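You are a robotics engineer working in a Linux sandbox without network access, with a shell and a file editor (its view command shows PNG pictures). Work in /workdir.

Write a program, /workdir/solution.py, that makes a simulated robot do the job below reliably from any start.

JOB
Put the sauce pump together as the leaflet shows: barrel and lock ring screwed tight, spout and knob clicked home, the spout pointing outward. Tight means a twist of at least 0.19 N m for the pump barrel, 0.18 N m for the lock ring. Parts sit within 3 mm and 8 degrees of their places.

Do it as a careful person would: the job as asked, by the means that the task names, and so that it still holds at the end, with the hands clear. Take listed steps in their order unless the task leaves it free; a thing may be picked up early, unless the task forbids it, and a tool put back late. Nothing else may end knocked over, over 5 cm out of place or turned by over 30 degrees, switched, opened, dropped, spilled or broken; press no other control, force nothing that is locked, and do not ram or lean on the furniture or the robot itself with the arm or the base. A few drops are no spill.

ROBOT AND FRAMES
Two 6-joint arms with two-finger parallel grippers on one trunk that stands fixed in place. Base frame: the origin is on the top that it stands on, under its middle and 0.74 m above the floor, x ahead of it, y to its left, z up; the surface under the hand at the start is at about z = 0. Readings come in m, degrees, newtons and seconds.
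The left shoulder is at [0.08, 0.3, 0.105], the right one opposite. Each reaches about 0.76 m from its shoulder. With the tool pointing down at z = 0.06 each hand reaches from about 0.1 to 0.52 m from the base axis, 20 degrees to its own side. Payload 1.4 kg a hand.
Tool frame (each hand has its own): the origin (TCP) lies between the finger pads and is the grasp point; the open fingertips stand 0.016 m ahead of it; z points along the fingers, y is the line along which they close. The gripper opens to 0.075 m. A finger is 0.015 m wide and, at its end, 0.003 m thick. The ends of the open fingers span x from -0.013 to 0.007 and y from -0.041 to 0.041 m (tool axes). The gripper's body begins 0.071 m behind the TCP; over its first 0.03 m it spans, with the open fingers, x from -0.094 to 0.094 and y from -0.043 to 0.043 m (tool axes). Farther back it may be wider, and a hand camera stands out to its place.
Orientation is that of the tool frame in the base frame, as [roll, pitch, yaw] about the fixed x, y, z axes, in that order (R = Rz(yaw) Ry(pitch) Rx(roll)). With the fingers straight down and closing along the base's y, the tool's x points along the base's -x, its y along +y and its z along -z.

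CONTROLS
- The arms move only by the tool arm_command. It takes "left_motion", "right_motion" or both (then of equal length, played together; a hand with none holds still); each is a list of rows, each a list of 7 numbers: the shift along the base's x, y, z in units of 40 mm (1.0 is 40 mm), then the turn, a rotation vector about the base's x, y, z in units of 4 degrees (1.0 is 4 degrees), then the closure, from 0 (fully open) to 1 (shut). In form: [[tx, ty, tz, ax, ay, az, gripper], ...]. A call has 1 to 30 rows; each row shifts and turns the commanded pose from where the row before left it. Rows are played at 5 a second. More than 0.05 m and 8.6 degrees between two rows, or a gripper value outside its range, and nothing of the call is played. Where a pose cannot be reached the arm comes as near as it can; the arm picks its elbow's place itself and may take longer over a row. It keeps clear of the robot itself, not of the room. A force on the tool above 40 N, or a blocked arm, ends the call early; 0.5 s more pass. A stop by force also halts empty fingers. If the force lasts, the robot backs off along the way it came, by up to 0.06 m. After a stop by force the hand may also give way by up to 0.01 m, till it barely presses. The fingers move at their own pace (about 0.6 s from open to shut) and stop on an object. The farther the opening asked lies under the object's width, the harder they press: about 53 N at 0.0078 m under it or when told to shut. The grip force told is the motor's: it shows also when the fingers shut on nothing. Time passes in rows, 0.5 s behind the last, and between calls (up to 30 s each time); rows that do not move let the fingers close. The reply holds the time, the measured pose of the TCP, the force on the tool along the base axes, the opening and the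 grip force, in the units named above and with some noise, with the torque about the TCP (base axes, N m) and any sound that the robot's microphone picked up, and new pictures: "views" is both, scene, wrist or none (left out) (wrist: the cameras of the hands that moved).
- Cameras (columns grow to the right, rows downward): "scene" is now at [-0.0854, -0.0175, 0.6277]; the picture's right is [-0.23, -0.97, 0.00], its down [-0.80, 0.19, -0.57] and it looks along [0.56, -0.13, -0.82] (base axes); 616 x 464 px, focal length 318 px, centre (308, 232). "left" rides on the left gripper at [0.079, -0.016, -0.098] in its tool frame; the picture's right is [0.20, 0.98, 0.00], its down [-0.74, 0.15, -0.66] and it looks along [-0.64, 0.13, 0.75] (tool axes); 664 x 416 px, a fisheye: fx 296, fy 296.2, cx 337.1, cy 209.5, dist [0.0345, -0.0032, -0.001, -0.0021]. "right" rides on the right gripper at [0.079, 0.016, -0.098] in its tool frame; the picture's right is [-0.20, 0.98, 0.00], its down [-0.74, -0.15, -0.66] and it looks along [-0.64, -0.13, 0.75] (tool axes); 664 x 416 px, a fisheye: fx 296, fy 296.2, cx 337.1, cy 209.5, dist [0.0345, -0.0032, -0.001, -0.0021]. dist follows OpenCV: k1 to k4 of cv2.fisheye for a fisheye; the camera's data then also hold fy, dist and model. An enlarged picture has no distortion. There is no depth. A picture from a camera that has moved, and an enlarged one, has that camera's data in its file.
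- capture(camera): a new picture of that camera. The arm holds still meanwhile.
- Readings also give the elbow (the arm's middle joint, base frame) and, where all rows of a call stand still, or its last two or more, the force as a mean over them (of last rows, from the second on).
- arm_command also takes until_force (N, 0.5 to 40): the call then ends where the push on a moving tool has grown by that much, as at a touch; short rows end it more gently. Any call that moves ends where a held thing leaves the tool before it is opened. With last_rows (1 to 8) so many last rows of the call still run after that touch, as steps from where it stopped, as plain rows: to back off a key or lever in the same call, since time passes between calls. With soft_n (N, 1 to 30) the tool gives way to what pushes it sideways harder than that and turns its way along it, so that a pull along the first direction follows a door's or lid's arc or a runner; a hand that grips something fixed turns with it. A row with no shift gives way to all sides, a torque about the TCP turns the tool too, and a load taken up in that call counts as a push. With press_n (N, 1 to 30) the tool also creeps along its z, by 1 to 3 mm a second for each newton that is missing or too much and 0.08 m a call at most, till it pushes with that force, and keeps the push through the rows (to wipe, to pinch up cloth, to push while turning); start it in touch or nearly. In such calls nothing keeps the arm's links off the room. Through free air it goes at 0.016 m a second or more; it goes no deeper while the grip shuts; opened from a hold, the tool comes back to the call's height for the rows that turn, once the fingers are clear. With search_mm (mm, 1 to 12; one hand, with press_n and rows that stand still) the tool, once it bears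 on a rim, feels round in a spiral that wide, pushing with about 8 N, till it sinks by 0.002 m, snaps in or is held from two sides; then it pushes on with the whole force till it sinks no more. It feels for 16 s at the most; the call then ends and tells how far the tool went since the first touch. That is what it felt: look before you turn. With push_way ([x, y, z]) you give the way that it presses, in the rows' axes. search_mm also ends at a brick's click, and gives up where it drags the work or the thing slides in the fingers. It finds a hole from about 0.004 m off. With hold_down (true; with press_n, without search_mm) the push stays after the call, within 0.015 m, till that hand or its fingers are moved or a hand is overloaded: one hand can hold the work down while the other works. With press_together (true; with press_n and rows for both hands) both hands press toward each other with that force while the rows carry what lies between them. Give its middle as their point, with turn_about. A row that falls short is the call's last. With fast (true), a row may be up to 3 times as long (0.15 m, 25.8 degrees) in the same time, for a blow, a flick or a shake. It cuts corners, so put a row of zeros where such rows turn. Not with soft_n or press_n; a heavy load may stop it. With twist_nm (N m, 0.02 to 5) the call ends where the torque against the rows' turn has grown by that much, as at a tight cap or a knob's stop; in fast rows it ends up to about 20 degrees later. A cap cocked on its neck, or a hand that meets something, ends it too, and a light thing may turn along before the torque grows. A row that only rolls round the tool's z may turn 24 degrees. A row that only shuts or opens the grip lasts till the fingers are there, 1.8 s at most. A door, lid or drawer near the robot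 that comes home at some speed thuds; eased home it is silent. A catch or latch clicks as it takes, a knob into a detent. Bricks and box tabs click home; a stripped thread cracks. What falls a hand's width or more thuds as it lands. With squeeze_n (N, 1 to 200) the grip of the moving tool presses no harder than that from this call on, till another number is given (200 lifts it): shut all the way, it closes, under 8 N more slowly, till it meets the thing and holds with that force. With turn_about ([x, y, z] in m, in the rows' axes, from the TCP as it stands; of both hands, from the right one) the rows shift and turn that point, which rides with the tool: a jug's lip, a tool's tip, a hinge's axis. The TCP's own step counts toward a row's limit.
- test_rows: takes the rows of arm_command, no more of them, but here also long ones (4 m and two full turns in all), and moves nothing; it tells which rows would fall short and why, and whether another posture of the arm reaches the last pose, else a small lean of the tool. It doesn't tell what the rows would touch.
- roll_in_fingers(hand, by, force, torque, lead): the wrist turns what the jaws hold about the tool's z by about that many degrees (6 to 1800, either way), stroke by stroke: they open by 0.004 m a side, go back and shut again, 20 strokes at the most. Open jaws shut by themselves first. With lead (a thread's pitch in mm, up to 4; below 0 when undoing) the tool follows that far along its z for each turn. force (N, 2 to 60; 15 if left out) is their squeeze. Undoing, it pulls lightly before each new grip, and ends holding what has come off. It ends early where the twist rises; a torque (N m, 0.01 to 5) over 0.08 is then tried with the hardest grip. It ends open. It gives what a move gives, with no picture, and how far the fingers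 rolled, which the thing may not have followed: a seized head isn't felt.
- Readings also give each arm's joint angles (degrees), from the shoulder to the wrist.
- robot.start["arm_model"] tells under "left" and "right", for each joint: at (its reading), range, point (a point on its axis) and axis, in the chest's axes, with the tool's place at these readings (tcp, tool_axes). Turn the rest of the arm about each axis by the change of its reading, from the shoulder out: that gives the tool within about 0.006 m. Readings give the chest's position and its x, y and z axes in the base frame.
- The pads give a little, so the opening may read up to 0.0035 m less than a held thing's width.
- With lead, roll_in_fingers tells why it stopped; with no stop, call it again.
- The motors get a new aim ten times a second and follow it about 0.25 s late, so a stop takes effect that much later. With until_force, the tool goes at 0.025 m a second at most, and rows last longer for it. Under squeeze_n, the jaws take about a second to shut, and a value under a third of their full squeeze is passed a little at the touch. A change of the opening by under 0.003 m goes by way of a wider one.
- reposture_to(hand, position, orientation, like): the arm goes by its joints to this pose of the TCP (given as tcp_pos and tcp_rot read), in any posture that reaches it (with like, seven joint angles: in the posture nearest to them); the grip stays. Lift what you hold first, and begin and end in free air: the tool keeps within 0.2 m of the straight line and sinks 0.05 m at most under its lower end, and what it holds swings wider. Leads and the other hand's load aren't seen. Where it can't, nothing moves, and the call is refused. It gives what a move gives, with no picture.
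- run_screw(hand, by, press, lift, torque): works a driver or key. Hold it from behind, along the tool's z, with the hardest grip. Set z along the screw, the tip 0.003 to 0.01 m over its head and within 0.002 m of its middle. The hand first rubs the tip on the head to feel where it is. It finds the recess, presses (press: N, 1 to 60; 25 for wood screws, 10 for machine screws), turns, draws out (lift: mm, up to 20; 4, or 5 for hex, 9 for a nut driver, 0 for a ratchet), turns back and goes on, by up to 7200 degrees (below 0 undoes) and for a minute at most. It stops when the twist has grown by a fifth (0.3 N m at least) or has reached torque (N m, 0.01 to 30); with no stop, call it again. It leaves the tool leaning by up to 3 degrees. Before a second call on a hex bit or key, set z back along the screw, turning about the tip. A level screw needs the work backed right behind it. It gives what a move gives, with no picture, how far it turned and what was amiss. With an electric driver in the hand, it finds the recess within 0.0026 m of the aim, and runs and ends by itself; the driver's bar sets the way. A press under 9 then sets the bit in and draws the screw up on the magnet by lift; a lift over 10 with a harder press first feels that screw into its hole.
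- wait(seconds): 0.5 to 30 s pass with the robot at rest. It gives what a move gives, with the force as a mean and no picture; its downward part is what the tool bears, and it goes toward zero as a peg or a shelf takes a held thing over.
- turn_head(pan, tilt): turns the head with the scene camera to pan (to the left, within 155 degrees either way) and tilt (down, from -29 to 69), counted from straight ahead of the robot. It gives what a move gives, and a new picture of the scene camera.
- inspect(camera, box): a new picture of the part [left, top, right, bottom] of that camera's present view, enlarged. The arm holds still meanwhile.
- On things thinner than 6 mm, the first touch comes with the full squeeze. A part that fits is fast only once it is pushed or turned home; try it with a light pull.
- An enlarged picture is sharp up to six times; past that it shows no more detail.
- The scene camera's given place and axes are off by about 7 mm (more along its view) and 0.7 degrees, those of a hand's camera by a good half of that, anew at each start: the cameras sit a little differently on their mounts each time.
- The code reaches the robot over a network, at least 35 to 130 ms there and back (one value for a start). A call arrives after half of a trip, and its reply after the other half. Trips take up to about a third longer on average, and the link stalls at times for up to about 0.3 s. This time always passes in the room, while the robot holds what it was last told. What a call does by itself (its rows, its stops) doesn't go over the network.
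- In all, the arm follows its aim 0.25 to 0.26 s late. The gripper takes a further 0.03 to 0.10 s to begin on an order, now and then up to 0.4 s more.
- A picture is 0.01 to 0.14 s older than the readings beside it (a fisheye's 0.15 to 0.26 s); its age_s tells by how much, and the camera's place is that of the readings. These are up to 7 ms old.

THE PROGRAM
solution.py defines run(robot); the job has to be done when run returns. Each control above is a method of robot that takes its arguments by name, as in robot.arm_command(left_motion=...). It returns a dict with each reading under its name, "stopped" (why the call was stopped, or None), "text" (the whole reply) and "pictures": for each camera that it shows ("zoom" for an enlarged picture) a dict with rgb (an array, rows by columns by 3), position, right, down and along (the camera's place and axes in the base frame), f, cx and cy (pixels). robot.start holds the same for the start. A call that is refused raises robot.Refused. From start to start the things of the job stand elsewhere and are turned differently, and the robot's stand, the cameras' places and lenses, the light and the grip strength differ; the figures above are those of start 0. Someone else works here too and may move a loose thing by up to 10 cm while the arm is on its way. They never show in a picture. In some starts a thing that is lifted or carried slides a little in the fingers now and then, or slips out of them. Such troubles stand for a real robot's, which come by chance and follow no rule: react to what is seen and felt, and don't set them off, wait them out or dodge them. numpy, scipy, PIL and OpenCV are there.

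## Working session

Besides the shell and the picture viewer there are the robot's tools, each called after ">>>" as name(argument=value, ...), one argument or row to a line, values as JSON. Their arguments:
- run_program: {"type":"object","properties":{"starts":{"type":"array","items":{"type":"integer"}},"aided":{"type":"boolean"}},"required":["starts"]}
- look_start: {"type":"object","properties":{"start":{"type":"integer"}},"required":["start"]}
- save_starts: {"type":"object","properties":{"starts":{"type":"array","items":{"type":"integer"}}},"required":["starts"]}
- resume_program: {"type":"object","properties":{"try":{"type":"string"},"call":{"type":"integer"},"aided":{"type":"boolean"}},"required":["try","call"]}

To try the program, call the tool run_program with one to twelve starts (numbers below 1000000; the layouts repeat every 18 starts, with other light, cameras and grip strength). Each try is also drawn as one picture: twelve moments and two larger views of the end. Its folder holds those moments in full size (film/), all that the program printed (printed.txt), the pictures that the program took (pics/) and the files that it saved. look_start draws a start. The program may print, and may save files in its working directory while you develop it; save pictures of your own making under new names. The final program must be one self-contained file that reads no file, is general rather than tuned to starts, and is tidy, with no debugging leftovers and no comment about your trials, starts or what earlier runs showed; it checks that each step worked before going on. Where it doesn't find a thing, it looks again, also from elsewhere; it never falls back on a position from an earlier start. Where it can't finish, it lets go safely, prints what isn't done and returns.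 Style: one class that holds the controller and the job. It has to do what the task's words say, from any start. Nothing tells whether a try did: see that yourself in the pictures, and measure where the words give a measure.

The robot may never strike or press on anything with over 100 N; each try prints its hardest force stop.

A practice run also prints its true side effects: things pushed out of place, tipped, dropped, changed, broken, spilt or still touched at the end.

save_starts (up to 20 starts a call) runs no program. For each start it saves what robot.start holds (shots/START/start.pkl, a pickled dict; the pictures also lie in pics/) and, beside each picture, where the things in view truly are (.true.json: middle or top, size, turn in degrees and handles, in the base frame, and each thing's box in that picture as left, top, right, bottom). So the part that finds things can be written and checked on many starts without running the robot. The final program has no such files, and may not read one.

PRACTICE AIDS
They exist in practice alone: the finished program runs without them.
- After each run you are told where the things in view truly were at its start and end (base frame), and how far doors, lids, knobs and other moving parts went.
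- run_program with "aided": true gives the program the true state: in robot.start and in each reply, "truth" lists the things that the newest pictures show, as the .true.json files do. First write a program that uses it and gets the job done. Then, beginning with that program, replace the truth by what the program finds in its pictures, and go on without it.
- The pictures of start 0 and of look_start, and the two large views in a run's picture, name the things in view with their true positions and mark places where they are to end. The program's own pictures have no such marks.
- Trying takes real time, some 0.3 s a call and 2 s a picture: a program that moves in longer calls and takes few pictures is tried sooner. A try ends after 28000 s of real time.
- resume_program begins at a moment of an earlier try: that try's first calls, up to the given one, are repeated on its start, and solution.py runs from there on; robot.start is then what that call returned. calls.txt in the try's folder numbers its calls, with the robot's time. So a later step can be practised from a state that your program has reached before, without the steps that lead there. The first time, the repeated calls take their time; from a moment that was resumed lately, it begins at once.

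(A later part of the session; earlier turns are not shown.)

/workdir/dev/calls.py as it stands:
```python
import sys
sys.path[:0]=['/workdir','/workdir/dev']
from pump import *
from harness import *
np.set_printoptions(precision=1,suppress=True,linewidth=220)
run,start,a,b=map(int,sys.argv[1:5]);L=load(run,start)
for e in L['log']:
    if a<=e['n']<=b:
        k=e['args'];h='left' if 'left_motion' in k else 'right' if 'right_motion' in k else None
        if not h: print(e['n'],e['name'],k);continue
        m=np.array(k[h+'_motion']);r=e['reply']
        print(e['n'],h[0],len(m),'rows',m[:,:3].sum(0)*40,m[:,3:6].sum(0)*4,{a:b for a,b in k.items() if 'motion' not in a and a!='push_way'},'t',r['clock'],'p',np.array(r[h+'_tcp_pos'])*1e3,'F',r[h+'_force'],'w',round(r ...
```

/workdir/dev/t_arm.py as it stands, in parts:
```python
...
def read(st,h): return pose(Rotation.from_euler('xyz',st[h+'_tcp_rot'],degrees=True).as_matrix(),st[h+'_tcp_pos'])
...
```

```bash
cd /workdir && sed -n 1668,2030p pump.py
```

```text
    # ------------------------------------------------------------ taking and placing

    def approaches(self, name, T, lift, obstacles=None, holds=None):
        """The best approach to a part at T for each way of holding it that has one."""
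        obstacles, places = self.obstacles([name]) if obstacles is None else obstacles, turned_copies(name, T)
        ways = {Way(hand, *key): best_approach(self.arms[hand], name, places, held, lift, obstacles)
                for hand, (key, held) in product(SIDE, (holds or grasps(name, T)).items())}
        return {way: approach._replace(merit=approach.merit - self.setbacks * self.chance.uniform())
                for way, approach in ways.items() if approach}

    def takes(self, name):
        """The approaches to a loose part, which is looked for if it has not been found."""
        if name not in self.parts:
            self.search(name)
        return self.approaches(name, self.parts[name], seat_lift(name) if name in self.misfits else pick_lift(name))

    def held(self, hand):
        return self.tool(hand) @ self.load[hand].place

    def holding(self, hand, T, tool=None):
        """The tool's pose that puts the held part at T; a round part is turned as this tool pose, or the present one, has it."""
        name, place, _ = self.load[hand]
        if is_round(name):
            T = T @ standing(0, 0, 0, heading(inverse(T) @ (self.tool(hand) if tool is None else tool) @ place))
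        return T @ inverse(place)

    def measure_load(self, hand, picture=None):
        """Sees how the part sits in the fingers, in which it may have slid, and tells whether it shows there.
        A ball finds its seat anyway."""
        name, tool = self.load[hand].name, self.tool(hand)
        if not SHAPES[name].blocks:
            return True
        picture = picture or self.close_up(hand, apply(self.held(hand), SURFACES[name]))
        spread = (MM, 0.2 * MM, MM, 0.3 * DEG, 2 * DEG, 0.3 * DEG)
        T, score = self.fit_widely(picture, name, self.held(hand), spread, tool @ pose(p=(0, 0, 0.008)))
        if score > 0.3:
            self.load[hand] = self.load[hand]._replace(place=inverse(tool) @ T)
        return score > 0.3

    def shut(self, hand, name):
        self.set_opening(hand, 0, squeeze_n=GRIPS[name].force)
        self.play(hand, [], rest=2)
        if not -5 * MM < self.width(hand) - GRIPS[name].width * MM < 3 * MM:
            raise Trouble(f"the fingers missed the {name}")

    def pick(self, hand, name, approach):
        """Looks at a part from above it, takes it and lifts it."""
        grip = GRIPS[name]
        self.set_opening(hand, approach.opening)
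        self.hover(hand, shifted(approach.tool, UP * approach.lift))
        self.play(hand, [], rest=1)
        expected, T = self.parts[name], self.measure(hand, name, self.parts[name])
        if T is None:
            self.refute(name)
            raise Trouble(f"the {name} is not where it was")
        self.parts[name] = T
        change = pose(p=(T - expected)[:3, 3]) if is_round(name) and not has_fallen(T) else footing(T) @ inverse(footing(expected))
        approach = approach._replace(place=change @ approach.place, tool=change @ approach.tool)
        self.move(hand, shifted(approach.tool, UP * approach.lift))
        self.reach(hand, approach.tool, 0.8 * MM)
        self.shut(hand, name)
        place = inverse(self.tool(hand)) @ self.parts.pop(name)
        self.load[hand] = Load(name, shifted(place, (0, -apply(place, (grip.xs[0] * MM, 0, grip.low * MM))[1], 0)), approach)
        self.misfits.discard(name)
        self.withdraw(hand)
        if name == "spout" and not has_fallen(T) and norm((T - self.parts["stand"])[:2, 3]) < 0.01:
            self.shed_stand(hand)
        self.measure_load(hand)

    def stand_rests(self, picture):
        """Sees whether and where the spout's stand rests on the bench."""
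        T, score = self.fit_widely(picture, "stand", self.parts["stand"], (MM, MM, 0.3 * MM, 0, 0, DEG))
        self.parts["stand"] = T if plain("stand", score) else self.parts["stand"]
        return plain("stand", score)

    def shed_stand(self, hand):
        """The stand may cling to the spout that has been drawn from it; then both are put down again."""
        if self.setbacks < 4 and not self.stand_rests(self.close_up(hand, apply(self.parts["stand"], SURFACES["stand"]))):
            source = self.load[hand].source
            self.move(hand, source.tool, 1.5 * MM, until_force=8, rest=2)
            if (self.tool(hand) - source.tool)[2, 3] < 0.015:
                self.release(hand, source.opening)
            raise Trouble("the stand came along with the spout")

    def hover_load(self, hand, approach):
        self.hover(hand, self.holding(hand, shifted(approach.place, UP * approach.lift), approach.tool))

    def release(self, hand, opening):
        """Lets go of the held part and withdraws; a hand that leans far backs away from it first."""
        self.parts[self.load[hand].name], self.load[hand] = self.held(hand), None
        self.set_opening(hand, opening)
        if lean(self.tool(hand)) < 142 * DEG:
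            self.move(hand, self.tool(hand) @ pose(p=(0, 0, -0.035)), 0.005)
        self.withdraw(hand)

    def touch_down(self, hand, approach):
        """Lowers the held part onto a free place, and looks that it has not met something there."""
        name, place = self.load[hand].name, approach.place
        T = approach.tool @ self.load[hand].place
        tool = off_bench(shifted(approach.tool, np.r_[(place - T)[:2, 3], bottom(name, place) - bottom(name, T)]))
        expected = apply(tool @ self.load[hand].place, SURFACES[name])
        self.settle(hand, shifted(tool, UP * 5 * MM), MM)
        self.move(hand, shifted(tool, -UP * MM), MM, until_force=8, rest=2)
        if self.setbacks < 2 and self.measure_load(hand) and (apply(self.held(hand), SURFACES[name]) - expected)[:, 2].max() > 4.5 * MM:
            raise Trouble(f"something lies under the {name}")

    def set_down(self, hand, approach):
        """Puts the held part on a free place, or the spout in its stand."""
        name, place = self.load[hand].name, approach.place
        self.hover(hand, shifted(approach.tool, UP * approach.lift))
        self.play(hand, [], rest=1)
        guided = self.measure_load(hand) and name == "spout" and not has_fallen(place) and self.setbacks < TRIES - 1
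        if not (guided and self.put_in(hand, lambda: self.sight_stand(hand, place), 6)):
            self.touch_down(hand, approach)
        self.release(hand, approach.opening)
        self.parts[name] = pose(place[:3, :3] @ rot_z(heading(inverse(place) @ self.parts[name])), place[:3, 3])
        T = self.measure(hand, name, self.parts[name])
        if T is None:
            self.lose(name)
            raise Trouble(f"the {name} does not rest where it was put")
        self.parts[name] = T

    def free_places(self, name, avoid, rest=np.eye(4)):
        """Poses in which a part rests like rest, with room round it, out of the pump's way and in easy reach; the best first."""
        if name == "spout" and not has_fallen(rest):
            return [self.parts["stand"] @ standing(0, 0, 0, yaw * DEG) @ SPOUT_IN_STAND for yaw in sorted(range(-180, 180, 15), key=abs)]
        others, body = self.obstacles([name]), SURFACES[name][::5]
        low, tall = (cKDTree(others[others[:, 2] > z, :2]) for z in (-1, 0.05))
        best, found = np.array([0.3, 0.12 * np.sign(self.parts[name][1, 3])]), []
        yaws = range(0, 360, 45 if has_fallen(rest) else 360 if is_round(name) else 60)
        for x, y, yaw in product(np.arange(0.12, 0.46, 0.03), np.arange(-0.36, 0.37, 0.03), yaws):
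            T = standing(x, y, 0, yaw * DEG) @ rest
            points = apply(T, body)[:, :2]
            room, hand_room = low.query(points)[0].min(), (low if top(name) > 0.05 else tall).query(points)[0].min()
            if room > 0.02 and norm(points - avoid[:2]).min() > 0.1 and (name == "foot" or not hinders(name, T, self.site)):
                found.append((norm(T[:2, 3] - best) + 5 * max(0.03 - room, 0) + 4 * max(0.06 - hand_room, 0) + 0.05 * self.chance.uniform(), T))
        return [T for _, T in sorted(found, key=lambda entry: entry[0])[:50 * len(yaws)]]

    def carry(self, name, takes, places, holds, onward):
        """Takes a part to the first of the places that it can get to, and from which it can go to the onward approaches
        if these are given; tells whether there was one."""
        for place in places:
            puts = self.approaches(name, place, pick_lift(name), holds={key: holds[key] for key in holds if key in {way[1:] for way in takes}})
            way = best_way(takes, puts)
            if way and (onward is None or best_way(self.approaches(name, place, pick_lift(name)), onward)):
                self.pick(way.hand, name, takes[way])
                self.set_down(way.hand, puts[way])
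                return True
        return False

    def set_aside(self, name, onward=None, avoid=np.ones(3)):
        """Stands a part on a free place away from the spot to avoid; if the approaches to its next place are given,
        on one that suits them. A fallen part may first have to be laid elsewhere."""
        for _ in range(2):
            takes, T, places = self.unblock(name), self.parts[name], self.free_places(name, avoid)
            holds = {key: off_bench(held) for key, held in grasps(name, T).items() if not (has_fallen(T) and key[2])}
            if self.carry(name, takes, places, holds, onward):
                return
            if not has_fallen(T):
                break
            raises = {way: put for place in places[:12] for way, put in self.approaches(name, place, pick_lift(name), holds=holds).items()}
            rest = shifted(T, -spot_under(name, T))
            if not self.carry(name, takes, self.free_places(name, avoid, rest), grasps(name, T), raises):
                break
        raise Trouble(f"there is no place to which the {name} can be moved")

    def unblock(self, name):
        """The approaches to a loose part, after neighbours that leave no room for the hand have been set aside."""
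        for _ in range(4):
            takes, T = self.takes(name), self.parts[name]
            if takes:
                return takes
            loose = [part for part in self.parts if part not in (name, "stand", "spout", *self.fitted)]
            loose.sort(key=lambda part: norm(apply(self.parts[part], SURFACES[part]) - T[:3, 3] - UP * 0.05).min())
            blockers = next((loose[:count] for count in range(1, 6)
                             if self.approaches(name, T, pick_lift(name), self.obstacles([name, *loose[:count]]))), [])
            neighbour = next((part for part in blockers[::-1] if self.takes(part)), None)
            if neighbour is None:
                break
            self.set_aside(neighbour, avoid=T[:3, 3])
        if has_fallen(T):
            self.refute(name)
        raise Trouble(f"no hand gets at the {name}")

    def fetch(self, name, target, lift):
        """Takes a part so that it can go to the target, by way of another place if need be; gives the hand and its approach."""
        for _ in range(3):
            takes, puts = self.unblock(name), self.approaches(name, target, lift)
            way = best_way(takes, puts)
            if way:
                self.pick(way.hand, name, takes[way])
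                return way.hand, puts[way]
            if not puts:
                break
            self.set_aside(name, None if has_fallen(self.parts[name]) else puts)
        raise Trouble(f"no hand can bring the {name} to its place")

    # ------------------------------------------------------------ fitting and screwing

    def at_seat(self, name, height):
        return self.parts["foot"] @ in_line(name, height)

    def route(self, name):
        """The poses through which a part goes to its seat. The first is just before it enters: over the lid's hole,
        the plunger's rod or else the seat itself."""
        seat = SEATS[name]
        entrance, end = self.at_seat(name, seat.entry + 3), self.at_seat(name, seat.let_go)
        if name == "spout":
            entrance[:2, 3] = apply(self.parts["lid"], (seat.x * MM, 0, 0))[:2]
            return [entrance, shifted(entrance, -UP * 8 * MM), shifted(end, UP * 18 * MM), end]
        if seat.entry >= SEATS["ring"].entry:
            entrance[:2, 3] = apply(self.parts["plunger"], UP * top("plunger"))[:2]
        return [entrance, shifted(entrance, -UP * 8 * MM), end] if seat.entry - seat.let_go > 10 else [entrance, end]

    def view_work(self, hand, focus, points):
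        """A hand's picture of those of the points that lie round the focus, and of what the hand holds."""
        self.play(hand, [], rest=2)
        load = [apply(self.held(hand), SURFACES[self.load[hand].name])] if self.load[hand] else []
        picture = self.close_up(hand, np.vstack([points[norm(points - focus) < 0.08], *load]))
        if load and not (self.measure_load(hand, picture) and lean(self.held(hand)) < 20 * DEG):
            raise Trouble(f"the {self.load[hand].name} has turned in the fingers")
        return picture

    def sight_seat(self, hand):
        """The held part's route to its seat, from a picture that shows both."""
        name = self.load[hand].name
        focus = self.route(name)[0][:3, 3]
        self.fit_pump(self.view_work(hand, focus, self.pump_points()), focus, (MM, MM, 0.3 * MM, 0.1 * DEG, 0.1 * DEG, 0.3 * DEG))
        return self.route(name)

    def sight_stand(self, hand, place):
        """The held spout's route into its stand, where it is to be turned like place, from a picture that shows both."""
        stand = self.parts["stand"]
        self.stand_rests(self.view_work(hand, stand[:3, 3], apply(stand, SURFACES["stand"])))
        return [pose(place[:3, :3], self.parts["stand"][:3, 3] + UP * height * MM) for height in (36, 28, 4)]

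    def align(self, hand, sight):
        """Takes the held part to the start of the route that sight gives, and gives the route."""
        for _ in range(5):
            route = sight()
            goal = self.holding(hand, route[0])
            shift, turn = gap(self.tool(hand), goal)
            self.reach(hand, goal)
            if shift < 2 * MM and turn < 2 * DEG:
                return route
        raise Trouble(f"the {self.load[hand].name} cannot be lined up")

    def lower(self, hand, route, force, feel):
        """Lowers the held part along a route, pushing with force unless that is 0, and tells whether it has arrived.
        Where it sticks, it may feel for the way in."""
        beyond, slack = 2 * MM * bool(force), (4 if self.load[hand].name in SNAPPED_PARTS else 2) * MM
        for T in route[1:]:
            if (self.held(hand) - T)[2, 3] > -beyond:
                self.move(hand, self.holding(hand, shifted(T, -UP * beyond)), 1.5 * MM, until_force=max(force, 6), rest=2)
            if feel and (self.held(hand) - T)[2, 3] > slack:
                self.play(hand, [], rest=2, press_n=5, search_mm=3, push_way=DOWN)
                left = max((self.held(hand) - T)[2, 3] + beyond, 0)
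                self.move(hand, shifted(self.tool(hand), -UP * left), 1.5 * MM, until_force=max(force, 6), rest=2)
            miss = (self.held(hand) - T)[:3, 3]
            if miss[2] > slack or norm(miss[:2]) > 4 * MM:
                return "snap" in self.sounds
        return True

    def put_in(self, hand, sight, force):
        """Lines the held part up and lowers it, again and feeling its way if it sticks; tells whether it went in."""
        for attempt in range(5):
            route, self.sounds = self.align(hand, sight), ""
            if self.lower(hand, route, force, feel=attempt > 0):
                return True
            self.move(hand, shifted(self.tool(hand), UP * (route[0] - self.held(hand))[2, 3]), 0.003)
        return False

    def note_fitted(self, name):
        """Notes a part as sitting where it comes to rest when it is put in; the spout sets the lid straight."""
        for part in (name, "lid") if name == "spout" else (name,):
            self.fitted[part] = in_line(part, SEATS[part].let_go if part in SCREWED_PARTS else SEATS[part].home)
        self.place_pump(self.parts["foot"])

    def insert(self, name):
        """Takes a part and puts it on its seat."""
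        hand, put = self.fetch(name, self.at_seat(name, SEATS[name].let_go), seat_lift(name))
        self.hover_load(hand, put)
        if not self.put_in(hand, lambda: self.sight_seat(hand), SEATS[name].force):
            raise Trouble(f"the {name} does not go in")
        for push in (18, 28):
            if name in SNAPPED_PARTS and "snap" not in self.sounds:
                self.play(hand, [], rest=10, press_n=push, push_way=DOWN)
        self.release(hand, put.opening)
        self.note_fitted(name)

    def turn(self, hand, axis, angle, step, **options):
        """Turns the hand about the upright line through axis; tells how far it turned."""
        start, count, about = self.tool(hand), int(abs(angle) / step) + 1, standing(*axis[:2])
        self.play(hand, [joints_for(self.arms[hand], about @ standing(0, 0, 0, angle * share) @ inverse(about) @ start)
                         for share in np.arange(1, count + 1) / count], rest=2, **options)
        return wrapped(heading(self.tool(hand)) - heading(start) - angle / 2) + angle / 2

    def sweep(self, hand, name, tilt):
        """The longest range of turns through which the hand can screw the part: its start and its length in degrees."""
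        arm, obstacles, opening = self.arms[hand], self.obstacles([name]), GRIPS[name].width * MM + SCREW_SPARE
        free = []
        for turn in range(0, 360, 10):
            tool = standing(*self.parts[name][:3, 3]) @ grasp(name, turn, tilt)
            q, high = joints_for(arm, tool), obstacles[obstacles[:, 2] > tool[2, 3] - 0.018]
            free.append(joint_room(arm, q) > 4 * DEG and abs(q[5]) < 100 * DEG and hand_clearance(hand, tool, opening, high) > 6 * MM
                        and joint_room(arm, joints_for(arm, shifted(tool, UP * pick_lift(name)))) > 0 and arm_clearance(hand, q, obstacles) > 0.012)
        lengths = [next((k for k in range(19) if not free[(first - k) % 36]), 19) - 1 for first in range(36)]
        first = int(np.argmax(lengths))
        return first * 10, lengths[first] * 10

    def regrip(self, hand, name, turn, tilt):
        """Sees from above where the pump stands and how far a part is screwed down, and shuts the fingers on it."""
        def grip():
            return standing(*self.parts[name][:3, 3]) @ grasp(name, turn, tilt)

        focus = self.parts[name][:3, 3]
        self.set_opening(hand, GRIPS[name].width * MM + SCREW_SPARE)
        self.hover(hand, shifted(grip(), UP * pick_lift(name)))
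        picture = self.view_work(hand, focus, self.pump_points())
        self.fit_pump(picture, focus, (2 * MM, 2 * MM, 0.3 * MM, 0.1 * DEG, 0.1 * DEG, 2 * DEG))
        self.parts[name] = self.fit(picture, name, self.parts[name], (0.3 * MM, 0.3 * MM, 1.5 * MM, 0, 0, 0))[0]
        self.fitted[name] = in_line(name, (self.parts[name] - self.parts["foot"])[2, 3] / MM)
        self.move(hand, shifted(grip(), UP * pick_lift(name)))
        self.reach(hand, grip(), 0.8 * MM)
        self.shut(hand, name)

    def stroke(self, name, snug):
        """Turns a part clockwise, bearing down so that the pump does not turn on the bench: far and quickly, or, once it
        is snug, slowly and harder. Tells whether the twist stopped it."""
        ways = [(hand, tilt, *self.sweep(hand, name, tilt)) for hand in SIDE for tilt in (0, 5, 10, 15)]
        ways = [way for way in ways if way[3] >= 50]
        if not ways:
            raise Trouble(f"no hand has room to turn the {name}")
        hand, tilt, first, length = max(ways, key=lambda way: way[3] - 4 * way[1] + 30 * (way[0] in self.free_level)
                                        + 30 * self.setbacks * self.chance.uniform())
        span, step, push, twist = (45, 2, 22, 0.35) if snug else (length, 7, 12, 0.15)
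        self.regrip(hand, name, first - (length - span) / 2, tilt)
        axis = self.parts[name][:3, 3]
        self.play(hand, [], rest=4, press_n=push, push_way=DOWN)
        turned = self.turn(hand, axis, -span * DEG, step * DEG, press_n=push, push_way=DOWN, twist_nm=twist)
        stuck = bool(self.state["stopped"])
        self.fitted[name] = shifted(self.fitted[name], UP * PITCH * turned / (2 * np.pi))
        self.place_pump(self.parts["foot"])
        self.set_opening(hand, GRIPS[name].width * MM + SCREW_SPARE)
        self.withdraw(hand)
        self.turn(hand, axis, -turned, 8 * DEG)
        return stuck

    def screw(self, name):
        """Screws a part that rests on its thread down tight."""
        snug = False
        for _ in range(30):
            snug, was_snug = self.stroke(name, snug), snug
            if snug and was_snug and self.fitted[name][2, 3] < (SEATS[name].home + 2) * MM:
                self.fitted[name] = in_line(name, SEATS[name].home)
                return
        raise Trouble(f"the {name} does not come tight")

    # ------------------------------------------------------------ the job

    def choose_site(self):
        """The place for the pump that takes the least clearing, and to which the spout can be brought."""
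```

```bash
cd /workdir && sed -n 2026,2175p pump.py
```

```text
    # ------------------------------------------------------------ the job

    def choose_site(self):
        """The place for the pump that takes the least clearing, and to which the spout can be brought."""
        def effort(site):
            blockers = [name for name, T in self.parts.items() if name not in ("foot", *self.fitted) and hinders(name, T, site)]
            fixed = "stand" in blockers or "spout" in blockers or awkwardness(site) > 1.1
            shift, turn = gap(site, self.parts["foot"])
            return 100 * fixed + len(blockers) + 0.7 * (shift > 0) + (turn / np.pi) ** 2 + 0.8 * awkwardness(site)

        takes = self.approaches("spout", self.parts["spout"], pick_lift("spout"), self.surroundings)
        for site in sorted(SITES + [self.parts["foot"]], key=effort):
            obstacles = np.vstack([self.surroundings, apply(site, built_before("spout"))])
            if best_way(takes, self.approaches("spout", site @ in_line("spout", SEATS["spout"].let_go), seat_lift("spout"), obstacles)):
                return site
        raise Trouble("there is no place to build the pump")

    def lay_foot(self):
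        """Clears a place for the pump and stands the foot there. Once the barrel is in, the pump stays where it is."""
        for name in SEARCH_ORDER:
            if name not in self.parts:
                self.search(name)
        self.site = self.parts["foot"] if "barrel" in self.fitted else self.choose_site()
        stays = self.site is self.parts["foot"]
        due, *later = [name for name in SEATS if name not in self.fitted] or [None]
        for name in later if stays else [due, *later]:
            if name != "spout" and hinders(name, self.parts[name], self.site):
                self.set_aside(name)
        if not stays:
            self.parts = {name: T for name, T in self.parts.items() if name == "foot" or name not in self.fitted}
            self.set_down(*self.fetch("foot", self.site, pick_lift("foot")))
        self.site, self.fitted["foot"] = self.parts["foot"], np.eye(4)
        self.place_pump(self.site)
        self.see_pump()

    def lies_inside(self, name):
        """Looks into a bore to see whether a ball or the spring lies in it; if not, it counts as lost."""
        for _ in range(3):
            mouth, T = self.at_seat(name, SEATS[name].entry)[:3, 3], self.parts[name]
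            picture = self.look_at(mouth, 0.03, (0.052, -0.016, 0.04))
            inside = picture is None or (coils_show(picture, T, self.hiding(INNER_PARTS)) if name == "spring"
                                         else port_is_covered(picture, T, mouth[2] - T[2, 3]))
            self.see_pump()
            if inside:
                return True
        self.lose(name)
        return False

    def find_on_pump(self, picture, name):
        """Looks for a part at all heights over its seat. It is a misfit there, unless it rests on its thread."""
        def possible(T):
            miss = (T - self.at_seat(name, seat.home))[:3, 3]
            return miss[2] > -3 * MM and (name != "second collar" or norm(miss[:2]) < 2.5 * MM)

        seat, spread = SEATS[name], (1.2 * MM, 1.2 * MM, 2 * MM, 3 * DEG, 3 * DEG, 0 if is_round(name) else 6 * DEG)
        fits = [self.fit_widely(picture, name, self.at_seat(name, height), spread) for height in range(seat.home, seat.clear + 1, 8)]
        T, score = max((fit for fit in fits if possible(fit[0])), key=lambda fit: fit[1], default=(None, 0.0))
        if plain(name, score) and name in SCREWED_PARTS and T[2, 3] < (seat.let_go + 2) * MM and lean(T) < 6 * DEG:
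            self.parts[name], self.fitted[name] = T, in_line(name, T[2, 3] / MM)
        elif plain(name, score):
            self.parts[name] = T
            self.misfits.add(name)

    def sits_right(self, name):
        """Looks whether a part sits as noted; if not, it counts as lost unless it is seen elsewhere on the pump."""
        if name in INNER_PARTS:
            return self.lies_inside(name)
        spread = (0.3 * MM, 0.3 * MM, 2 * MM, DEG, DEG, 0 if is_round(name) else 2 * DEG)
        height, picture = self.fitted[name][2, 3] / MM, self.see_pump()
        for look in range(3):
            if look:
                picture = self.look_at(self.parts[name][:3, 3], 0.05, (0, 0, 0.09)) or picture
                self.fit_pump(picture, self.parts[name][:3, 3], (MM, MM, 0.3 * MM, 0.1 * DEG, 0.1 * DEG, 0.3 * DEG))
            T, score = self.fit_widely(picture, name, self.parts[name], spread)
            shift, turn = gap(T, self.at_seat(name, height))
            if score > (0.35 if name in SCREWED_PARTS else 0.52) and shift < 2.5 * MM and (lean(T) if is_round(name) else turn) < 6 * DEG:
                return True
        if name in SNAPPED_PARTS and "snap" in self.sounds:
            return True
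        self.lose(name)
        self.find_on_pump(picture, name)
        return False

    def install(self, name):
        """Fits a part and checks it. One that was lost near its seat may have dropped into it."""
        if name not in self.parts and norm(self.last_seen[name] - spot_under(name, self.at_seat(name, 0))) < 0.06:
            if name in INNER_PARTS:
                self.note_fitted(name)
                self.lies_inside(name)
            else:
                self.find_on_pump(self.see_pump(), name)
        if self.setbacks:
            self.lay_foot()
        if name not in self.fitted:
            self.insert(name)
        if name in SCREWED_PARTS:
            self.screw(name)
        if not self.sits_right(name):
            raise Trouble(f"the {name} does not sit right")

    def clear_hands(self):
        """Puts back what a hand holds, lets go of all else and parks the arms."""
        for hand in SIDE:
            if self.load[hand]:
                self.withdraw(hand)
                self.set_down(hand, self.load[hand].source)
            elif not self.opening[hand]:
                self.set_opening(hand, self.width(hand) + 0.012)
            self.withdraw(hand)
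        for hand in SIDE:
            self.park(hand)

    def start_over(self):
        """Clears the hands and looks at the whole bench anew."""
        self.clear_hands()
        if self.spots is not None:
            picture = mosaic(*self.tiles())
            if self.fitted:
                self.find_pump(picture)
            self.take_stock(picture)
        if self.fitted:
            self.see_pump()

    def persist(self, step, *arguments):
        """Does a step, starting over after trouble; tells whether it worked."""
        for self.setbacks in range(TRIES):
            try:
                if self.setbacks:
                    self.start_over()
                step(*arguments)
                return True
            except Exception as trouble:
                print(f"Trouble: {trouble}.")
        return False

    def assemble(self):
        steps = [("finding the parts", self.survey)] + [(f"calibrating the {hand} arm", self.calibrate, hand) for hand in SIDE]
        steps += [("looking over the bench", self.start_over), ("placing the foot", self.lay_foot)]
        steps += [(f"fitting the {name}", self.install, name) for name in SEATS]
        while steps and self.persist(*steps[0][1:]):
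            steps.pop(0)
        undone = [step[0] for step in steps] + ([] if self.persist(self.clear_hands) else ["clearing the hands"])
        print(f"Not done: {', '.join(undone)}." if undone else "The pump is put together.")


def run(robot):
    PumpAssembler(robot).assemble()
```

```bash
cd /workdir && cat dev/full.py && cat dev/rig.py | head -150 && cat dev/drops.py
```

```text
import sys; sys.path.insert(0,'/workdir/dev')
from rig import *
def run(robot): guarded(Rig(robot))
"""dev only: logging, checkpoints and resuming"""
import sys,os,time,glob,pickle,traceback
sys.path[:0]=['/workdir','/workdir/dev']
import pump
from pump import *
from harness import Logged,rundir
np.set_printoptions(precision=2,suppress=True,linewidth=220)
P=PumpAssembler
TEST_TIGHT=False
def overlay(p,shape,T,size=360,label=''):
    eye=p['pose'][:3,3];u=project(p,apply(T,outline(shape,apply(inverse(T),eye))[0]))
    h,w=p['rgb'].shape[:2];v=u.clip(0,[w,h]);c=(v.max(0)+v.min(0))/2;k=max(np.ptp(v,axis=0).max()*0.7,20)
    a=size/2/k;M=np.array([[a,0,size/2-(c[0]-.5)*a-.5],[0,a,size/2-(c[1]-.5)*a-.5]])
    im=cv2.warpAffine(p['rgb'],M,(size,size),flags=cv2.INTER_CUBIC).clip(0,255).astype(np.uint8)
    for v in (u-c)*a+size/2-.5: cv2.circle(im,tuple(int(x*16) for x in np.clip(v,-99,999)),14,(0,255,255),-1,cv2.LINE_AA,4)
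    cv2.putText(im,label,(3,14),0,.45,(255,255,0),1,cv2.LINE_AA)
    return im
class Rig(P):
    def __init__(s,robot,resume=None):
        s.robot=Logged(robot);P.__init__(s,s.robot);s.out=open('log.txt','w');s.skip=0;s.step=0;s.notes=[];s.quiet=False;s.poses={}
        if resume:
            d=rundir(resume[0],resume[2] if len(resume)>2 else '*')
            n,state,lens=pickle.load(open(f'{d}/cp_{resume[1]}.pkl','rb'))
            s.__dict__.update(state);s.first_picture=pickle.load(open(f'{d}/first.pkl','rb')) if os.path.exists(f'{d}/first.pkl') else None
            if s.first_picture: s.first_picture['rgb']=s.first_picture['rgb'].astype(np.float32)
            s.robot.n=n;s.skip,s.step=s.step,0
            drift=max(norm(np.array(robot.start[h+'_tcp_pos'])-s.state[h+'_tcp_pos']) for h in SIDE)
            s.state=robot.start;s.robot.start=dict(robot.start,pictures=lens);print('resumed at',n,'drift',drift)
    def say(s,*a): print(f'[{s.robot.n}]',*a,file=s.out,flush=True)
    def checkpoint(s,name):
        st={k:v for k,v in s.__dict__.items() if k not in('robot','out','poses','seen','first_picture')};st['state']={k:v for k,v in s.state.items() if k!='pictures'}
        if s.first_picture and not os.path.exists('first.pkl'): pickle.dump({k:v.astype(np.uint8) if k=='rgb' else v for k,v in s.first_picture.items() if k!='maps'},open('first.pkl','wb'))
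        lens={c:dict(p,rgb=np.zeros(np.shape(p['rgb'])[:2],bool)) for c,p in s.robot.start['pictures'].items()}
        pickle.dump((s.robot.n,st,lens),open(f'cp_{name}.pkl','wb'));s.say(f'## checkpoint {name} clock {s.state["clock"]} cpu {time.process_time():.0f}')
    def persist(s,step,*a):
        if s.step>=s.skip:
            s.checkpoint('_'.join([step.__name__,*a]).replace('install_','').replace(' ','_'))
            def logged(*a):
                try: step(*a)
                except Trouble as t:
                    s.say('TROUBLE',t,[f.name for f in traceback.extract_tb(t.__traceback__)][1:]);raise
                except Exception: s.say('CRASH');traceback.print_exc(file=sys.stdout);traceback.print_exc(file=s.out);raise
            ok=P.persist(s,logged,*a)
        else: ok=True
        s.step+=1;return ok
    def call(s,name,**k):
        r=P.call(s,name,**k)
        if r.get('pictures') and 'truth' in r: s.seen=r['truth']
        if r.get('stopped') or r.get('heard') or 'search_mm' in k:
            s.say('   !',{a:b for a,b in k.items() if 'motion' not in a},[l[:150] for l in r['text'].split('\n') if not l.startswith(('left_','right_','clock','chest','head','truth'))])
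        return r
    def picture(s,camera,box=None):
        p=P.picture(s,camera,box);p['n']=s.robot.n
        s.poses[s.robot.n]=dict(pose=p['pose'],parts=dict(s.parts),fitted=dict(s.fitted),site=s.site,load=dict(s.load),tools={h:s.tool(h) for h in SIDE},widths={h:s.width(h) for h in SIDE})
        return p
    def show(s,h,label=''):
        st=s.state;s.say(label,f'p {s.tool(h)[:3,3]*1e3} F {st.get(h+"_mean force",st[h+"_force"])} M {st[h+"_moment"]} w {st[h+"_width"]*1e3:.1f}')
    def report(s,picture,name,T,U,sc):
        s.say(f'  fit {name} {sc:.2f} at {U[:3,3]*1e3} d {(U-T)[:3,3]*1e3} w {rotation_vector(U[:3,:3]@T[:3,:3].T)/DEG}')
        cv2.imwrite(f'fit_{s.robot.n:04d}_{name.replace(" ","_")}.jpg',overlay(picture,SHAPES[name],U,label=f'{s.robot.n} {name} {sc:.2f}')[...,::-1])
    def fit(s,picture,name,T,spread,pivot=None):
        U,sc=P.fit(s,picture,name,T,spread,pivot)
        if not s.quiet: s.report(picture,name,T,U,sc)
        return U,sc
    def fit_widely(s,picture,name,T,*a):
        s.quiet=True;U,sc=P.fit_widely(s,picture,name,T,*a);s.quiet=False;s.report(picture,name,T,U,sc);return U,sc
    def fit_pump(s,picture,focus,spread):
        real=pump.locate
        def spy(picture,solids,T,*a):
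            U,sc=real(picture,solids,T,*a)
            s.say(f'  pump {sc:.2f} at {U[:3,3]*1e3} {heading(U)/DEG:.1f} d {(apply(U@inverse(T),focus)-focus)*1e3} w {rotation_vector(U[:3,:3]@T[:3,:3].T)/DEG}')
            im=picture['rgb'].clip(0,255).astype(np.uint8)[...,::-1].copy()
            dots=[(seen_outline(picture,solids,U,s.hiding(s.fitted))[0],(255,255,0))]+[(seen_outline(picture,SHAPES[l.name],s.held(h),s.hiding([l.name]))[0],(0,255,0)) for h,l in s.load.items() if l]
            for pts,c in dots:
                for v in project(picture,pts)-.5: cv2.circle(im,tuple(int(x*16) for x in v),14,c,-1,cv2.LINE_AA,4)
            cv2.putText(im,f'{s.robot.n} {sc:.2f}',(3,18),0,.6,(0,255,255),1,cv2.LINE_AA);cv2.imwrite(f'pump_{s.robot.n:04d}.jpg',im)
            return U,sc
        pump.locate=spy
        try: return P.fit_pump(s,picture,focus,spread)
        finally: pump.locate=real
    def find(s,picture,name,spots):
        real=pump.find_resting
        def spy(*a):
            t=time.process_time();T,sc=real(*a);s.say(f'  find {name}{" fallen" if len(a)>4 else ""} {sc:.2f}','' if T is None else f'{T[:2,3]*1e3} {heading(footing(T))/DEG:.0f} {time.process_time()-t:.1f}s')
            if len(a)>4 and T is not None: cv2.imwrite(f'fallen_{s.robot.n:04d}_{name.replace(" ","_")}.jpg',overlay(picture,SHAPES[name],T,label=f'{s.robot.n} {name} {sc:.2f}')[...,::-1])
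            return T,sc
        pump.find_resting=spy
        try: return P.find(s,picture,name,spots)
        finally: pump.find_resting=real
    def pick(s,h,n,a):
        s.say(f'PICK {n} {h} tilt {180-lean(a.tool)/DEG:.0f} merit {a.merit:.1f} at {a.place[:2,3]*1e3}');P.pick(s,h,n,a)
    def hover_load(s,h,a):
        s.say(f'BRING merit {a.merit:.1f} to {a.place[:3,3]*1e3} q {joints_for(s.arms[h],a.tool)/DEG}');P.hover_load(s,h,a)
    def set_down(s,h,a):
        s.say(f'SETDOWN merit {a.merit:.1f} to {a.place[:3,3]*1e3} tilt {180-lean(a.tool)/DEG:.0f} q {joints_for(s.arms[h],a.tool)/DEG}');P.set_down(s,h,a)
    def lower(s,h,route,force,feel):
        n=s.load[h].name;s.say(f'  aligned {(s.held(h)-route[0])[:3,3]*1e3} lean {lean(s.held(h))/DEG:.1f}');ok=P.lower(s,h,route,force,feel)
        s.show(h,f'LOWER {n} {ok} {(s.held(h)-route[-1])[:3,3]*1e3} {s.sounds}');return ok
    def turn(s,h,axis,angle,step,**o):
        t=P.turn(s,h,axis,angle,step,**o)
        if o: s.show(h,f'STROKE {h} {t/DEG:.0f} of {angle/DEG:.0f} tilt {180-lean(s.tool(h))/DEG:.0f}')
        return t
    def rel(s,n):
        t={x['name']:x for x in getattr(s,'seen',[])};k={'ring':'lock ring','barrel':'pump barrel'}[n]
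        return f"rel {(t[k]['yaw']-t['valve foot']['yaw'])%360} foot {t['valve foot']['yaw']}" if k in t and 'valve foot' in t else '?'
    def regrip(s,h,n,turn,tilt):
        P.regrip(s,h,n,turn,tilt);s.say(f'  REGRIP height {s.fitted[n][2,3]*1e3:.1f} {s.rel(n)}');s.last=(h,turn,tilt)
    def screw(s,n):
        P.screw(s,n)
        if not TEST_TIGHT: return
        h,turn,tilt=s.last;s.regrip(h,n,turn,tilt);axis=s.parts[n][:3,3]
        s.play(h,[],rest=4,press_n=30,push_way=DOWN);s.turn(h,axis,-45*DEG,2*DEG,press_n=30,push_way=DOWN,twist_nm=0.52)
        s.set_opening(h,GRIPS[n].width*MM+SCREW_SPARE);s.withdraw(h);s.view_work(h,axis,s.pump_points());s.say('  AFTER',s.rel(n));s.fitted[n]=in_line(n,SEATS[n].home)
    def insert(s,n):
        if n in INNER_PARTS and TEST_TIGHT: s.look_at(s.at_seat(n,SEATS[n].entry)[:3,3],0.03,(0.06,-0.016,0.04))
        P.insert(s,n)
    def look_at(s,spot,radius,aim):
        p=P.look_at(s,spot,radius,aim);s.say(f'  LOOK {spot*1e3} {radius}',None if p is None else f'from {(p["pose"][:3,3]-spot)*1e3}');return p
    def sits_right(s,n):
        try: ok=P.sits_right(s,n);s.say('  SITS',n,ok);return ok
        finally: s.truth({'ring':'lock','second collar':'collar'}.get(n,n),'foot')
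    def start_over(s):
        try: P.start_over(s)
        except Trouble as t: s.say('TROUBLE in start_over',t,[f.name for f in traceback.extract_tb(t.__traceback__)][1:]);raise
        except Exception: s.say('CRASH');traceback.print_exc(file=sys.stdout);traceback.print_exc(file=s.out);raise
    def truth(s,*names):
        if 'truth' not in s.state: return
        s.picture('scene')
        s.say('  T:',' | '.join(f"{t['name']} {np.array(t['centre'])*1e3} y{t['yaw']} t{t['tilt']} z{np.array(t['foot_top_z'])*1e3}" for t in s.state.get('truth',[]) if any(n in t['name'] for n in names)))
def guarded(job,f=P.assemble):
    try: f(job)
    except Exception: traceback.print_exc(file=sys.stdout);traceback.print_exc(file=job.out)
    job.checkpoint('end');job.robot.extra=job.poses;job.robot.save();print('calls',job.robot.n,'clock',job.state['clock'],'cpu',round(time.process_time()))
import sys; sys.path.insert(0,'/workdir/dev')
from rig import *
class DropRig(Rig):
    """lets some parts fall on the way, to practise getting them back"""
    WEIGHTS={'barrel':1.5,'plunger':4,'spout':4,'spring':2,'ring':1.5,'knob':1.5,'collar':1,'second collar':.7,'gasket':1.5,'lid':.7,'large ball':.7,'small ball':.7}
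    COUNT=4
    def plan(s):
        s.luck=np.random.default_rng(int(np.asarray(s.robot.start['pictures']['scene']['rgb'],np.int64).sum()))
        w=np.array(list(s.WEIGHTS.values()));s.todrop=set(s.luck.choice(list(s.WEIGHTS),s.COUNT,False,w/w.sum()).tolist());s.say('PLAN DROP',s.todrop)
    def travel(s,hand,goal):
        l=s.load[hand]
        if not l or l.name not in s.todrop: return Rig.travel(s,hand,goal)
        s.todrop.discard(l.name);k=None
        if l.name in('ring','knob','collar','second collar','gasket','spring') and s.luck.uniform()<.6:
            base,x=('lid',s.luck.uniform(35,95)) if 'lid' not in s.fitted and s.luck.uniform()<.6 else ('stand',s.luck.uniform(-140,-45))
            T=standing(*apply(s.parts[base],np.array([x,s.luck.uniform(-35,35),0])*MM)[:2],.035)
            a=[a for w,a in s.approaches(l.name,T,.02).items() if w.hand==hand and abs(w.tilt-180+lean(l.source.tool)/DEG)<3]
            if a: goal=joints_for(s.arms[hand],a[0].tool);k=999;s.say('ONTO',base)
        way=free_way(s.arms[hand],s.joints(hand),goal,s.opening[hand],s.obstacles(),l)
        path=joint_steps(hand,way,0.025);k=k or int(s.luck.uniform(0,.8)**1.5*len(path))
        s.free_level.pop(hand,None)
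        if k: s.play(hand,path[:k])
        T=s.held(hand);s.say(f'DROP {l.name} from {T[:3,3]*1e3}')
        s.load[hand]=None;s.opening[hand]=min(s.width(hand)+.012,FULL_OPENING);s.play(hand,path[k:k+3],rest=1)
        if k==999: s.move(hand,shifted(s.tool(hand),UP*.03))
        s.load[hand]=l;s.opening[hand]=0;s.play(hand,[],rest=3)
        s.say('NOT DROPPED');Rig.travel(s,hand,goal)
def run(robot):
    j=DropRig(robot);j.plan();guarded(j)
```

```bash
cd /workdir && for d in runs/043_start*; do echo -n "$d: "; grep -a "fit scene spout" $d/log.txt | head -4 | cut -c1-90 | tr '\n' '|'; echo; done | head -30; sed -n 1,30p runs/043_start307/log.txt | cut -c1-200
```

```text
runs/043_start306: 
runs/043_start307: 
runs/043_start308: 
runs/043_start309: 
runs/043_start310: 
runs/043_start311: 
runs/043_start312: 
runs/043_start313: 
runs/043_start314: 
runs/043_start315: 
runs/043_start316: 
runs/043_start317: 
[0] ## checkpoint survey clock 0.0 cpu 0
[18]   find lid 0.89 [413.11 240.4 ] -92 1.7s
[18]   find stand 0.81 [376.51  10.26] 37 1.0s
[18]   fit spout 0.71 at [376.04  10.1    4.05] d [0.32 0.45 0.05] w [-0.39  0.31 -0.41]
[18]   fit spout 0.47 at [376.54  11.74   4.02] d [0.05 0.48 0.02] w [-1.94  0.01 -2.46]
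[18]   find barrel 0.75 [340.59 503.2 ] 0 2.4s
[18]   find foot 0.75 [89.38 49.43] -84 2.0s
[18]   find plunger 0.80 [393.25 336.17] -0 2.0s
[18]   find gasket 0.94 [234.42 355.56] -0 0.8s
[18]   find knob 0.79 [311.29 146.68] -0 0.5s
[18]   find ring 0.53 [241.75 110.98] -0 2.3s
[18]   find collar 0.91 [ 387.44 -167.02] 0 0.8s
[18]   find second collar 0.89 [309.58  97.69] -0 0.8s
[18]   find spring 0.48 [324.11 254.11] 110 1.1s
[18]   find large ball 0.69 [ 456.42 -111.8 ] -0 0.4s
[18]   find small ball 0.80 [ 203.   -132.42] -0 0.4s
[18] ## checkpoint calibrate_left clock 17.0 cpu 19
[59] ## checkpoint calibrate_right clock 116.7 cpu 27
[100] ## checkpoint start_over clock 200.9 cpu 36
[113]   find lid 0.89 [413.14 240.4 ] -92 2.1s
[113]   find stand 0.81 [376.52  10.27] 37 1.4s
[113]   fit spout 0.71 at [376.05  10.11   4.05] d [0.32 0.45 0.05] w [-0.4   0.3  -0.44]
[113]   fit spout 0.47 at [376.58  11.76   4.02] d [0.08 0.5  0.02] w [-1.93  0.07 -2.86]
[113]   find barrel 0.74 [340.57 503.2 ] 0 3.1s
[113]   find foot 0.75 [89.38 49.43] -84 2.5s
[113]   find plunger 0.80 [393.25 336.19] -0 2.2s
[113]   find gasket 0.94 [234.41 355.57] -0 1.1s
[113]   find knob 0.79 [311.28 146.68] -0 0.6s
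[113]   find ring 0.53 [241.76 111.  ] -0 2.4s
[113]   find collar 0.91 [ 387.45 -166.99] 0 0.8s
```

```bash
cd /workdir && python3 - <<'E' | head -60
import glob,re
from collections import defaultdict
res=defaultdict(list)
for d in sorted(glob.glob('runs/04[013]_start*')):
    try: L=open(d+'/log.txt').read().split('\n')
    except: continue
    sp=[float(l.split()[3]) for l in L[:20] if ' fit spout' in l and l.startswith('[18]')]
    if sp: res['spout'].append(max(sp))
    for l in L[:20]:
        m=re.match(r'\[18\]\s+find ([a-z ]+) (-?\d\.\d\d)',l)
        if m: res[m[1]].append(float(m[2]))
for k,v in res.items(): print(k,len(v),sorted(v)[:6])
E
grep -a -A4 "LOWER knob" runs/043_start*/log.txt | cut -c1-210 | grep -a -v "fit \|pump " | head -50
```

```text
spout 24 [0.59, 0.62, 0.63, 0.65, 0.66, 0.66]
lid 24 [0.86, 0.86, 0.86, 0.87, 0.87, 0.88]
stand 24 [0.77, 0.77, 0.77, 0.77, 0.78, 0.78]
barrel 24 [0.63, 0.63, 0.63, 0.64, 0.64, 0.64]
foot 24 [0.56, 0.59, 0.6, 0.62, 0.63, 0.63]
plunger 24 [0.65, 0.7, 0.71, 0.72, 0.72, 0.72]
gasket 24 [0.91, 0.92, 0.92, 0.93, 0.93, 0.93]
knob 24 [0.71, 0.72, 0.73, 0.74, 0.74, 0.75]
ring 24 [0.53, 0.53, 0.53, 0.54, 0.54, 0.54]
collar 24 [0.83, 0.83, 0.84, 0.85, 0.85, 0.86]
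second collar 24 [0.79, 0.8, 0.81, 0.82, 0.82, 0.82]
spring 24 [0.39, 0.4, 0.41, 0.41, 0.42, 0.42]
large ball 24 [0.52, 0.57, 0.58, 0.59, 0.6, 0.61]
small ball 24 [0.13, 0.25, 0.26, 0.33, 0.4, 0.45]
runs/043_start306/log.txt:[743] LOWER knob True [-0.47  0.59 -1.44] snap p [177.03  20.63 174.07] F [0.73, 1.52, 2.24] M [0.01, 0.01, -0.01] w 33.0
--
runs/043_start307/log.txt:[758] LOWER knob True [ 0.46 -0.78 -1.08] snap p [157.18 -54.63 176.69] F [0.3, -0.29, 2.29] M [0.07, -0.03, 0.0] w 33.1
--
runs/043_start308/log.txt:[751] LOWER knob True [0.25 0.94 0.01]  p [173.96  15.87 179.  ] F [0.18, 1.12, 2.5] M [-0.01, 0.05, 0.01] w 32.7
runs/043_start308/log.txt-[752]    ! {'press_n': 18, 'push_way': [0.0, 0.0, -1.0]} ["right joints allow a turn about the tool's z of: [110.0, -130.0]", 'heard: snap']
--
runs/043_start309/log.txt:[760] LOWER knob True [-0.02  1.53 -1.56] snap p [159.11 -63.15 176.08] F [0.73, 1.11, 3.7] M [0.0, -0.06, 0.01] w 33.0
--
runs/043_start310/log.txt:[757] LOWER knob True [ 0.93  0.04 -1.28] snap p [178.    47.45 175.64] F [-0.56, 0.67, 2.42] M [0.02, -0.04, -0.02] w 32.9
--
runs/043_start311/log.txt:[771] LOWER knob True [-0.26  0.3  -0.79] snap p [216.31  -4.5  176.98] F [0.84, 1.03, 1.33] M [0.01, 0.0, 0.01] w 32.9
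--
runs/043_start312/log.txt:[778] LOWER knob True [ 0.73 -1.37 -1.44] snap p [235.11   7.01 174.58] F [1.16, -1.5, 4.35] M [-0.01, 0.0, 0.02] w 33.0
--
runs/043_start313/log.txt:[727] LOWER knob True [-0.    0.75 -0.95] snap p [216.21  -0.85 175.22] F [1.31, 1.54, 2.79] M [-0.07, 0.02, 0.02] w 32.6
--
runs/043_start314/log.txt:[846] LOWER knob True [ 0.6  -0.63 -1.34] snap p [200.44 -30.08 172.94] F [-0.26, -0.51, 4.38] M [0.12, 0.01, -0.03] w 33.0
--
runs/043_start315/log.txt:[751] LOWER knob True [ 1.2  -0.34 -0.73] snap p [214.31  -2.39 175.85] F [0.3, 1.3, 2.94] M [0.0, -0.04, -0.01] w 32.6
--
runs/043_start316/log.txt:[788] LOWER knob True [-0.26  0.41 -0.91] snap p [160.94  57.24 175.55] F [0.5, 1.67, 1.58] M [-0.02, 0.0, 0.04] w 33.2
--
runs/043_start317/log.txt:[722] LOWER knob True [ 0.68  0.38 -0.86]  p [156.82 -43.45 176.34] F [0.91, 1.12, 3.8] M [-0.05, 0.04, -0.01] w 32.7
runs/043_start317/log.txt-[723]    ! {'press_n': 18, 'push_way': [0.0, 0.0, -1.0]} ["right joints allow a turn about the tool's z of: [120.0, -130.0]", 'heard: snap']
```

```bash
cd /workdir && grep -a -n -B8 -A12 "TROUBLE" runs/043_start316/log.txt | cut -c1-330 | head -50; python3 dev/calls.py 43 316 160 172 | cut -c1-260 | head -40
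```

```text
46-[144] SETDOWN merit 2.8 to [ 270. -240.    0.] tilt 10 q [ 14.51 -10.98 138.03  46.26  -5.56 -47.65]
47-[147]   fit foot 0.65 at [ 269.32 -237.91   57.51] d [ 0.02  0.02 -0.03] w [ 0.01  0.04 -0.01]
48-[152]   fit foot 0.68 at [ 270.15 -240.34    0.72] d [-0.05 -0.04  0.1 ] w [ 0.03 -0.02 -0.01]
49-[155]   fit foot 0.70 at [ 270.01 -239.74    0.  ] d [0.01 0.26 0.  ] w [-0.   -0.    0.13]
50-[155] PICK foot right tilt 0 merit 1.8 at [ 270.01 -239.74]
51-[160]   fit foot 0.66 at [ 270.   -240.52    0.  ] d [-0.01 -0.78  0.  ] w [-0.   -0.   -0.12]
52-[167]   fit foot 0.71 at [ 264.92 -243.69   52.39] d [0.35 0.54 0.57] w [ 0.17 -0.18 -0.04]
53-[167] SETDOWN merit 2.2 to [160.  60.   0.] tilt 0 q [74.02 48.22 59.12 72.04  1.4   1.37]
54:[169] TROUBLE the right arm was stopped on its way: out of reach ['lay_foot', 'set_down', 'set_down', 'hover', 'travel']
55-[169] SETDOWN merit 1.8 to [ 270.   -240.52    0.  ] tilt 0 q [ -5.57 -19.71 145.5   54.7    1.69 112.18]
56-[173]   fit foot 0.72 at [ 262.3  -250.23   58.86] d [0.09 0.04 0.05] w [ 0.02 -0.08 -0.06]
57-[176]    ! {'until_force': 8} ["right joints allow a turn about the tool's z of: [0.0, -250.0]", "stopped in row 7 (right hand): the force on the tool changed by as much as was asked; the commanded pose now lies on the row's line, as far along as t"]
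58-[177]   fit foot 0.72 at [ 269.63 -240.59    0.63] d [ 0.01 -0.01 -0.01] w [-0.05 -0.01 -0.01]
59-[180]   fit foot 0.65 at [ 268.78 -240.77    0.  ] d [-1.21 -0.25  0.  ] w [-0.   -0.    0.07]
60-[194]   find lid 0.90 [334.25  47.55] -86 2.0s
61-[194]   find stand 0.78 [ 332.91 -155.41] -0 1.2s
62-[194]   fit spout 0.78 at [ 332.09 -155.18    3.99] d [ 0.18  0.24 -0.01] w [-0.16  0.22 -0.43]
63-[194]   fit spout 0.69 at [ 333.92 -155.64    3.99] d [ 0.08  0.15 -0.01] w [-0.62  0.27  2.63]
64-[194]   find barrel 0.71 [330.21 179.74] 0 2.7s
65-[194]   find foot 0.66 [ 268.57 -240.31] -121 2.3s
66-[194]   find plunger 0.72 [200.16 259.15] -0 2.1s
160 inspect {'camera': 'right', 'box': [253, 0, 406, 238]}
161 r 1 rows [ 0.6 -0.7 -0.7] [-0.6 -0.  -0.4] {} t 306.2 p [ 242.9 -281.8   73.8] F [-0.1, -0.5, 0.6] w 71.9 q [-5.3, -23.3, 0.0, 134.3, 69.5, 91.9, 112.4] None
162 r 12 rows [ -0.9   0.1 -56.4] [ 0.3 -0.  -0. ] {'until_force': 15} t 309.1 p [ 242.5 -282.7   17.6] F [-0.5, 0.5, 0.7] w 71.9 q [-5.7, -19.6, 0.0, 145.4, 54.7, 91.9, 112.2] None
163 r 1 rows [-0.5  1.  -0.2] [ 0.1 -0.1  0.2] {'until_force': 15} t 309.9 p [ 242.2 -281.6   17. ] F [0.8, 0.1, -0.7] w 71.9 q [-5.3, -19.6, 0.0, 145.5, 54.6, 91.9, 112.4] None
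164 r 1 rows [0. 0. 0.] [0. 0. 0.] {'squeeze_n': 45} t 311.3 p [ 242.  -282.1   17. ] F [3.7, 0.2, 0.5] w 55.9 q [-5.8, -20.2, 0.0, 145.9, 54.3, 91.6, 112.1] None
165 r 2 rows [0. 0. 0.] [0. 0. 0.] {} t 312.3 p [ 242.1 -282.1   17. ] F [1.6, 0.2, 0.4] w 55.9 q [-5.8, -20.2, 0.0, 145.9, 54.3, 91.6, 112.1] None
166 r 9 rows [ 0.8 -0.2 56.5] [-0. -0.  0.] {} t 314.7 p [ 237.6 -285.6   70.8] F [-0.9, 0.6, -8.7] w 55.9 q [-5.6, -23.5, 0.0, 135.0, 69.9, 93.1, 112.3] None
167 inspect {'camera': 'right', 'box': [212, 0, 425, 335]}
168 r 30 rows [-33.3 402.  -17.7] [ -3.    2.  183.4] {} t 321.9 p [248.3  88.3  76.2] F [3.1, 7.4, -5.3] w 55.9 q [63.0, 50.4, 0.0, 43.4, 85.7, 91.1, 15.0] None
169 r 3 rows [0. 0. 0.] [0. 0. 0.] {} t 323.1 p [248.3  87.7  75.5] F [1.1, 3.5, -6.3] w 55.9 q [63.0, 50.4, 0.0, 43.5, 85.7, 91.1, 15.0] None
170 r 30 rows [  26.9 -373.1   62.4] [  19.3    0.5 -164.8] {} t 330.0 p [ 265.1 -294.5  140. ] F [0.0, -0.6, -3.9] w 55.9 q [-8.5, -22.5, 0.0, 119.2, 78.9, 92.1, 108.8] None
171 r 4 rows [-32.4   3.4 -64.1] [ 0.6  6.  -0.1] {} t 331.4 p [ 234.6 -292.4   76.5] F [1.4, 0.9, -5.9] w 55.9 q [-8.9, -24.8, 0.0, 134.5, 71.0, 92.4, 108.8] None
172 r 1 rows [0. 0. 0.] [0. 0. 0.] {} t 332.1 p [ 234.6 -292.4   76.4] F [0.1, 1.3, -5.4] w 55.9 q [-8.9, -24.8, 0.0, 134.5, 71.0, 92.4, 108.8] None
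```

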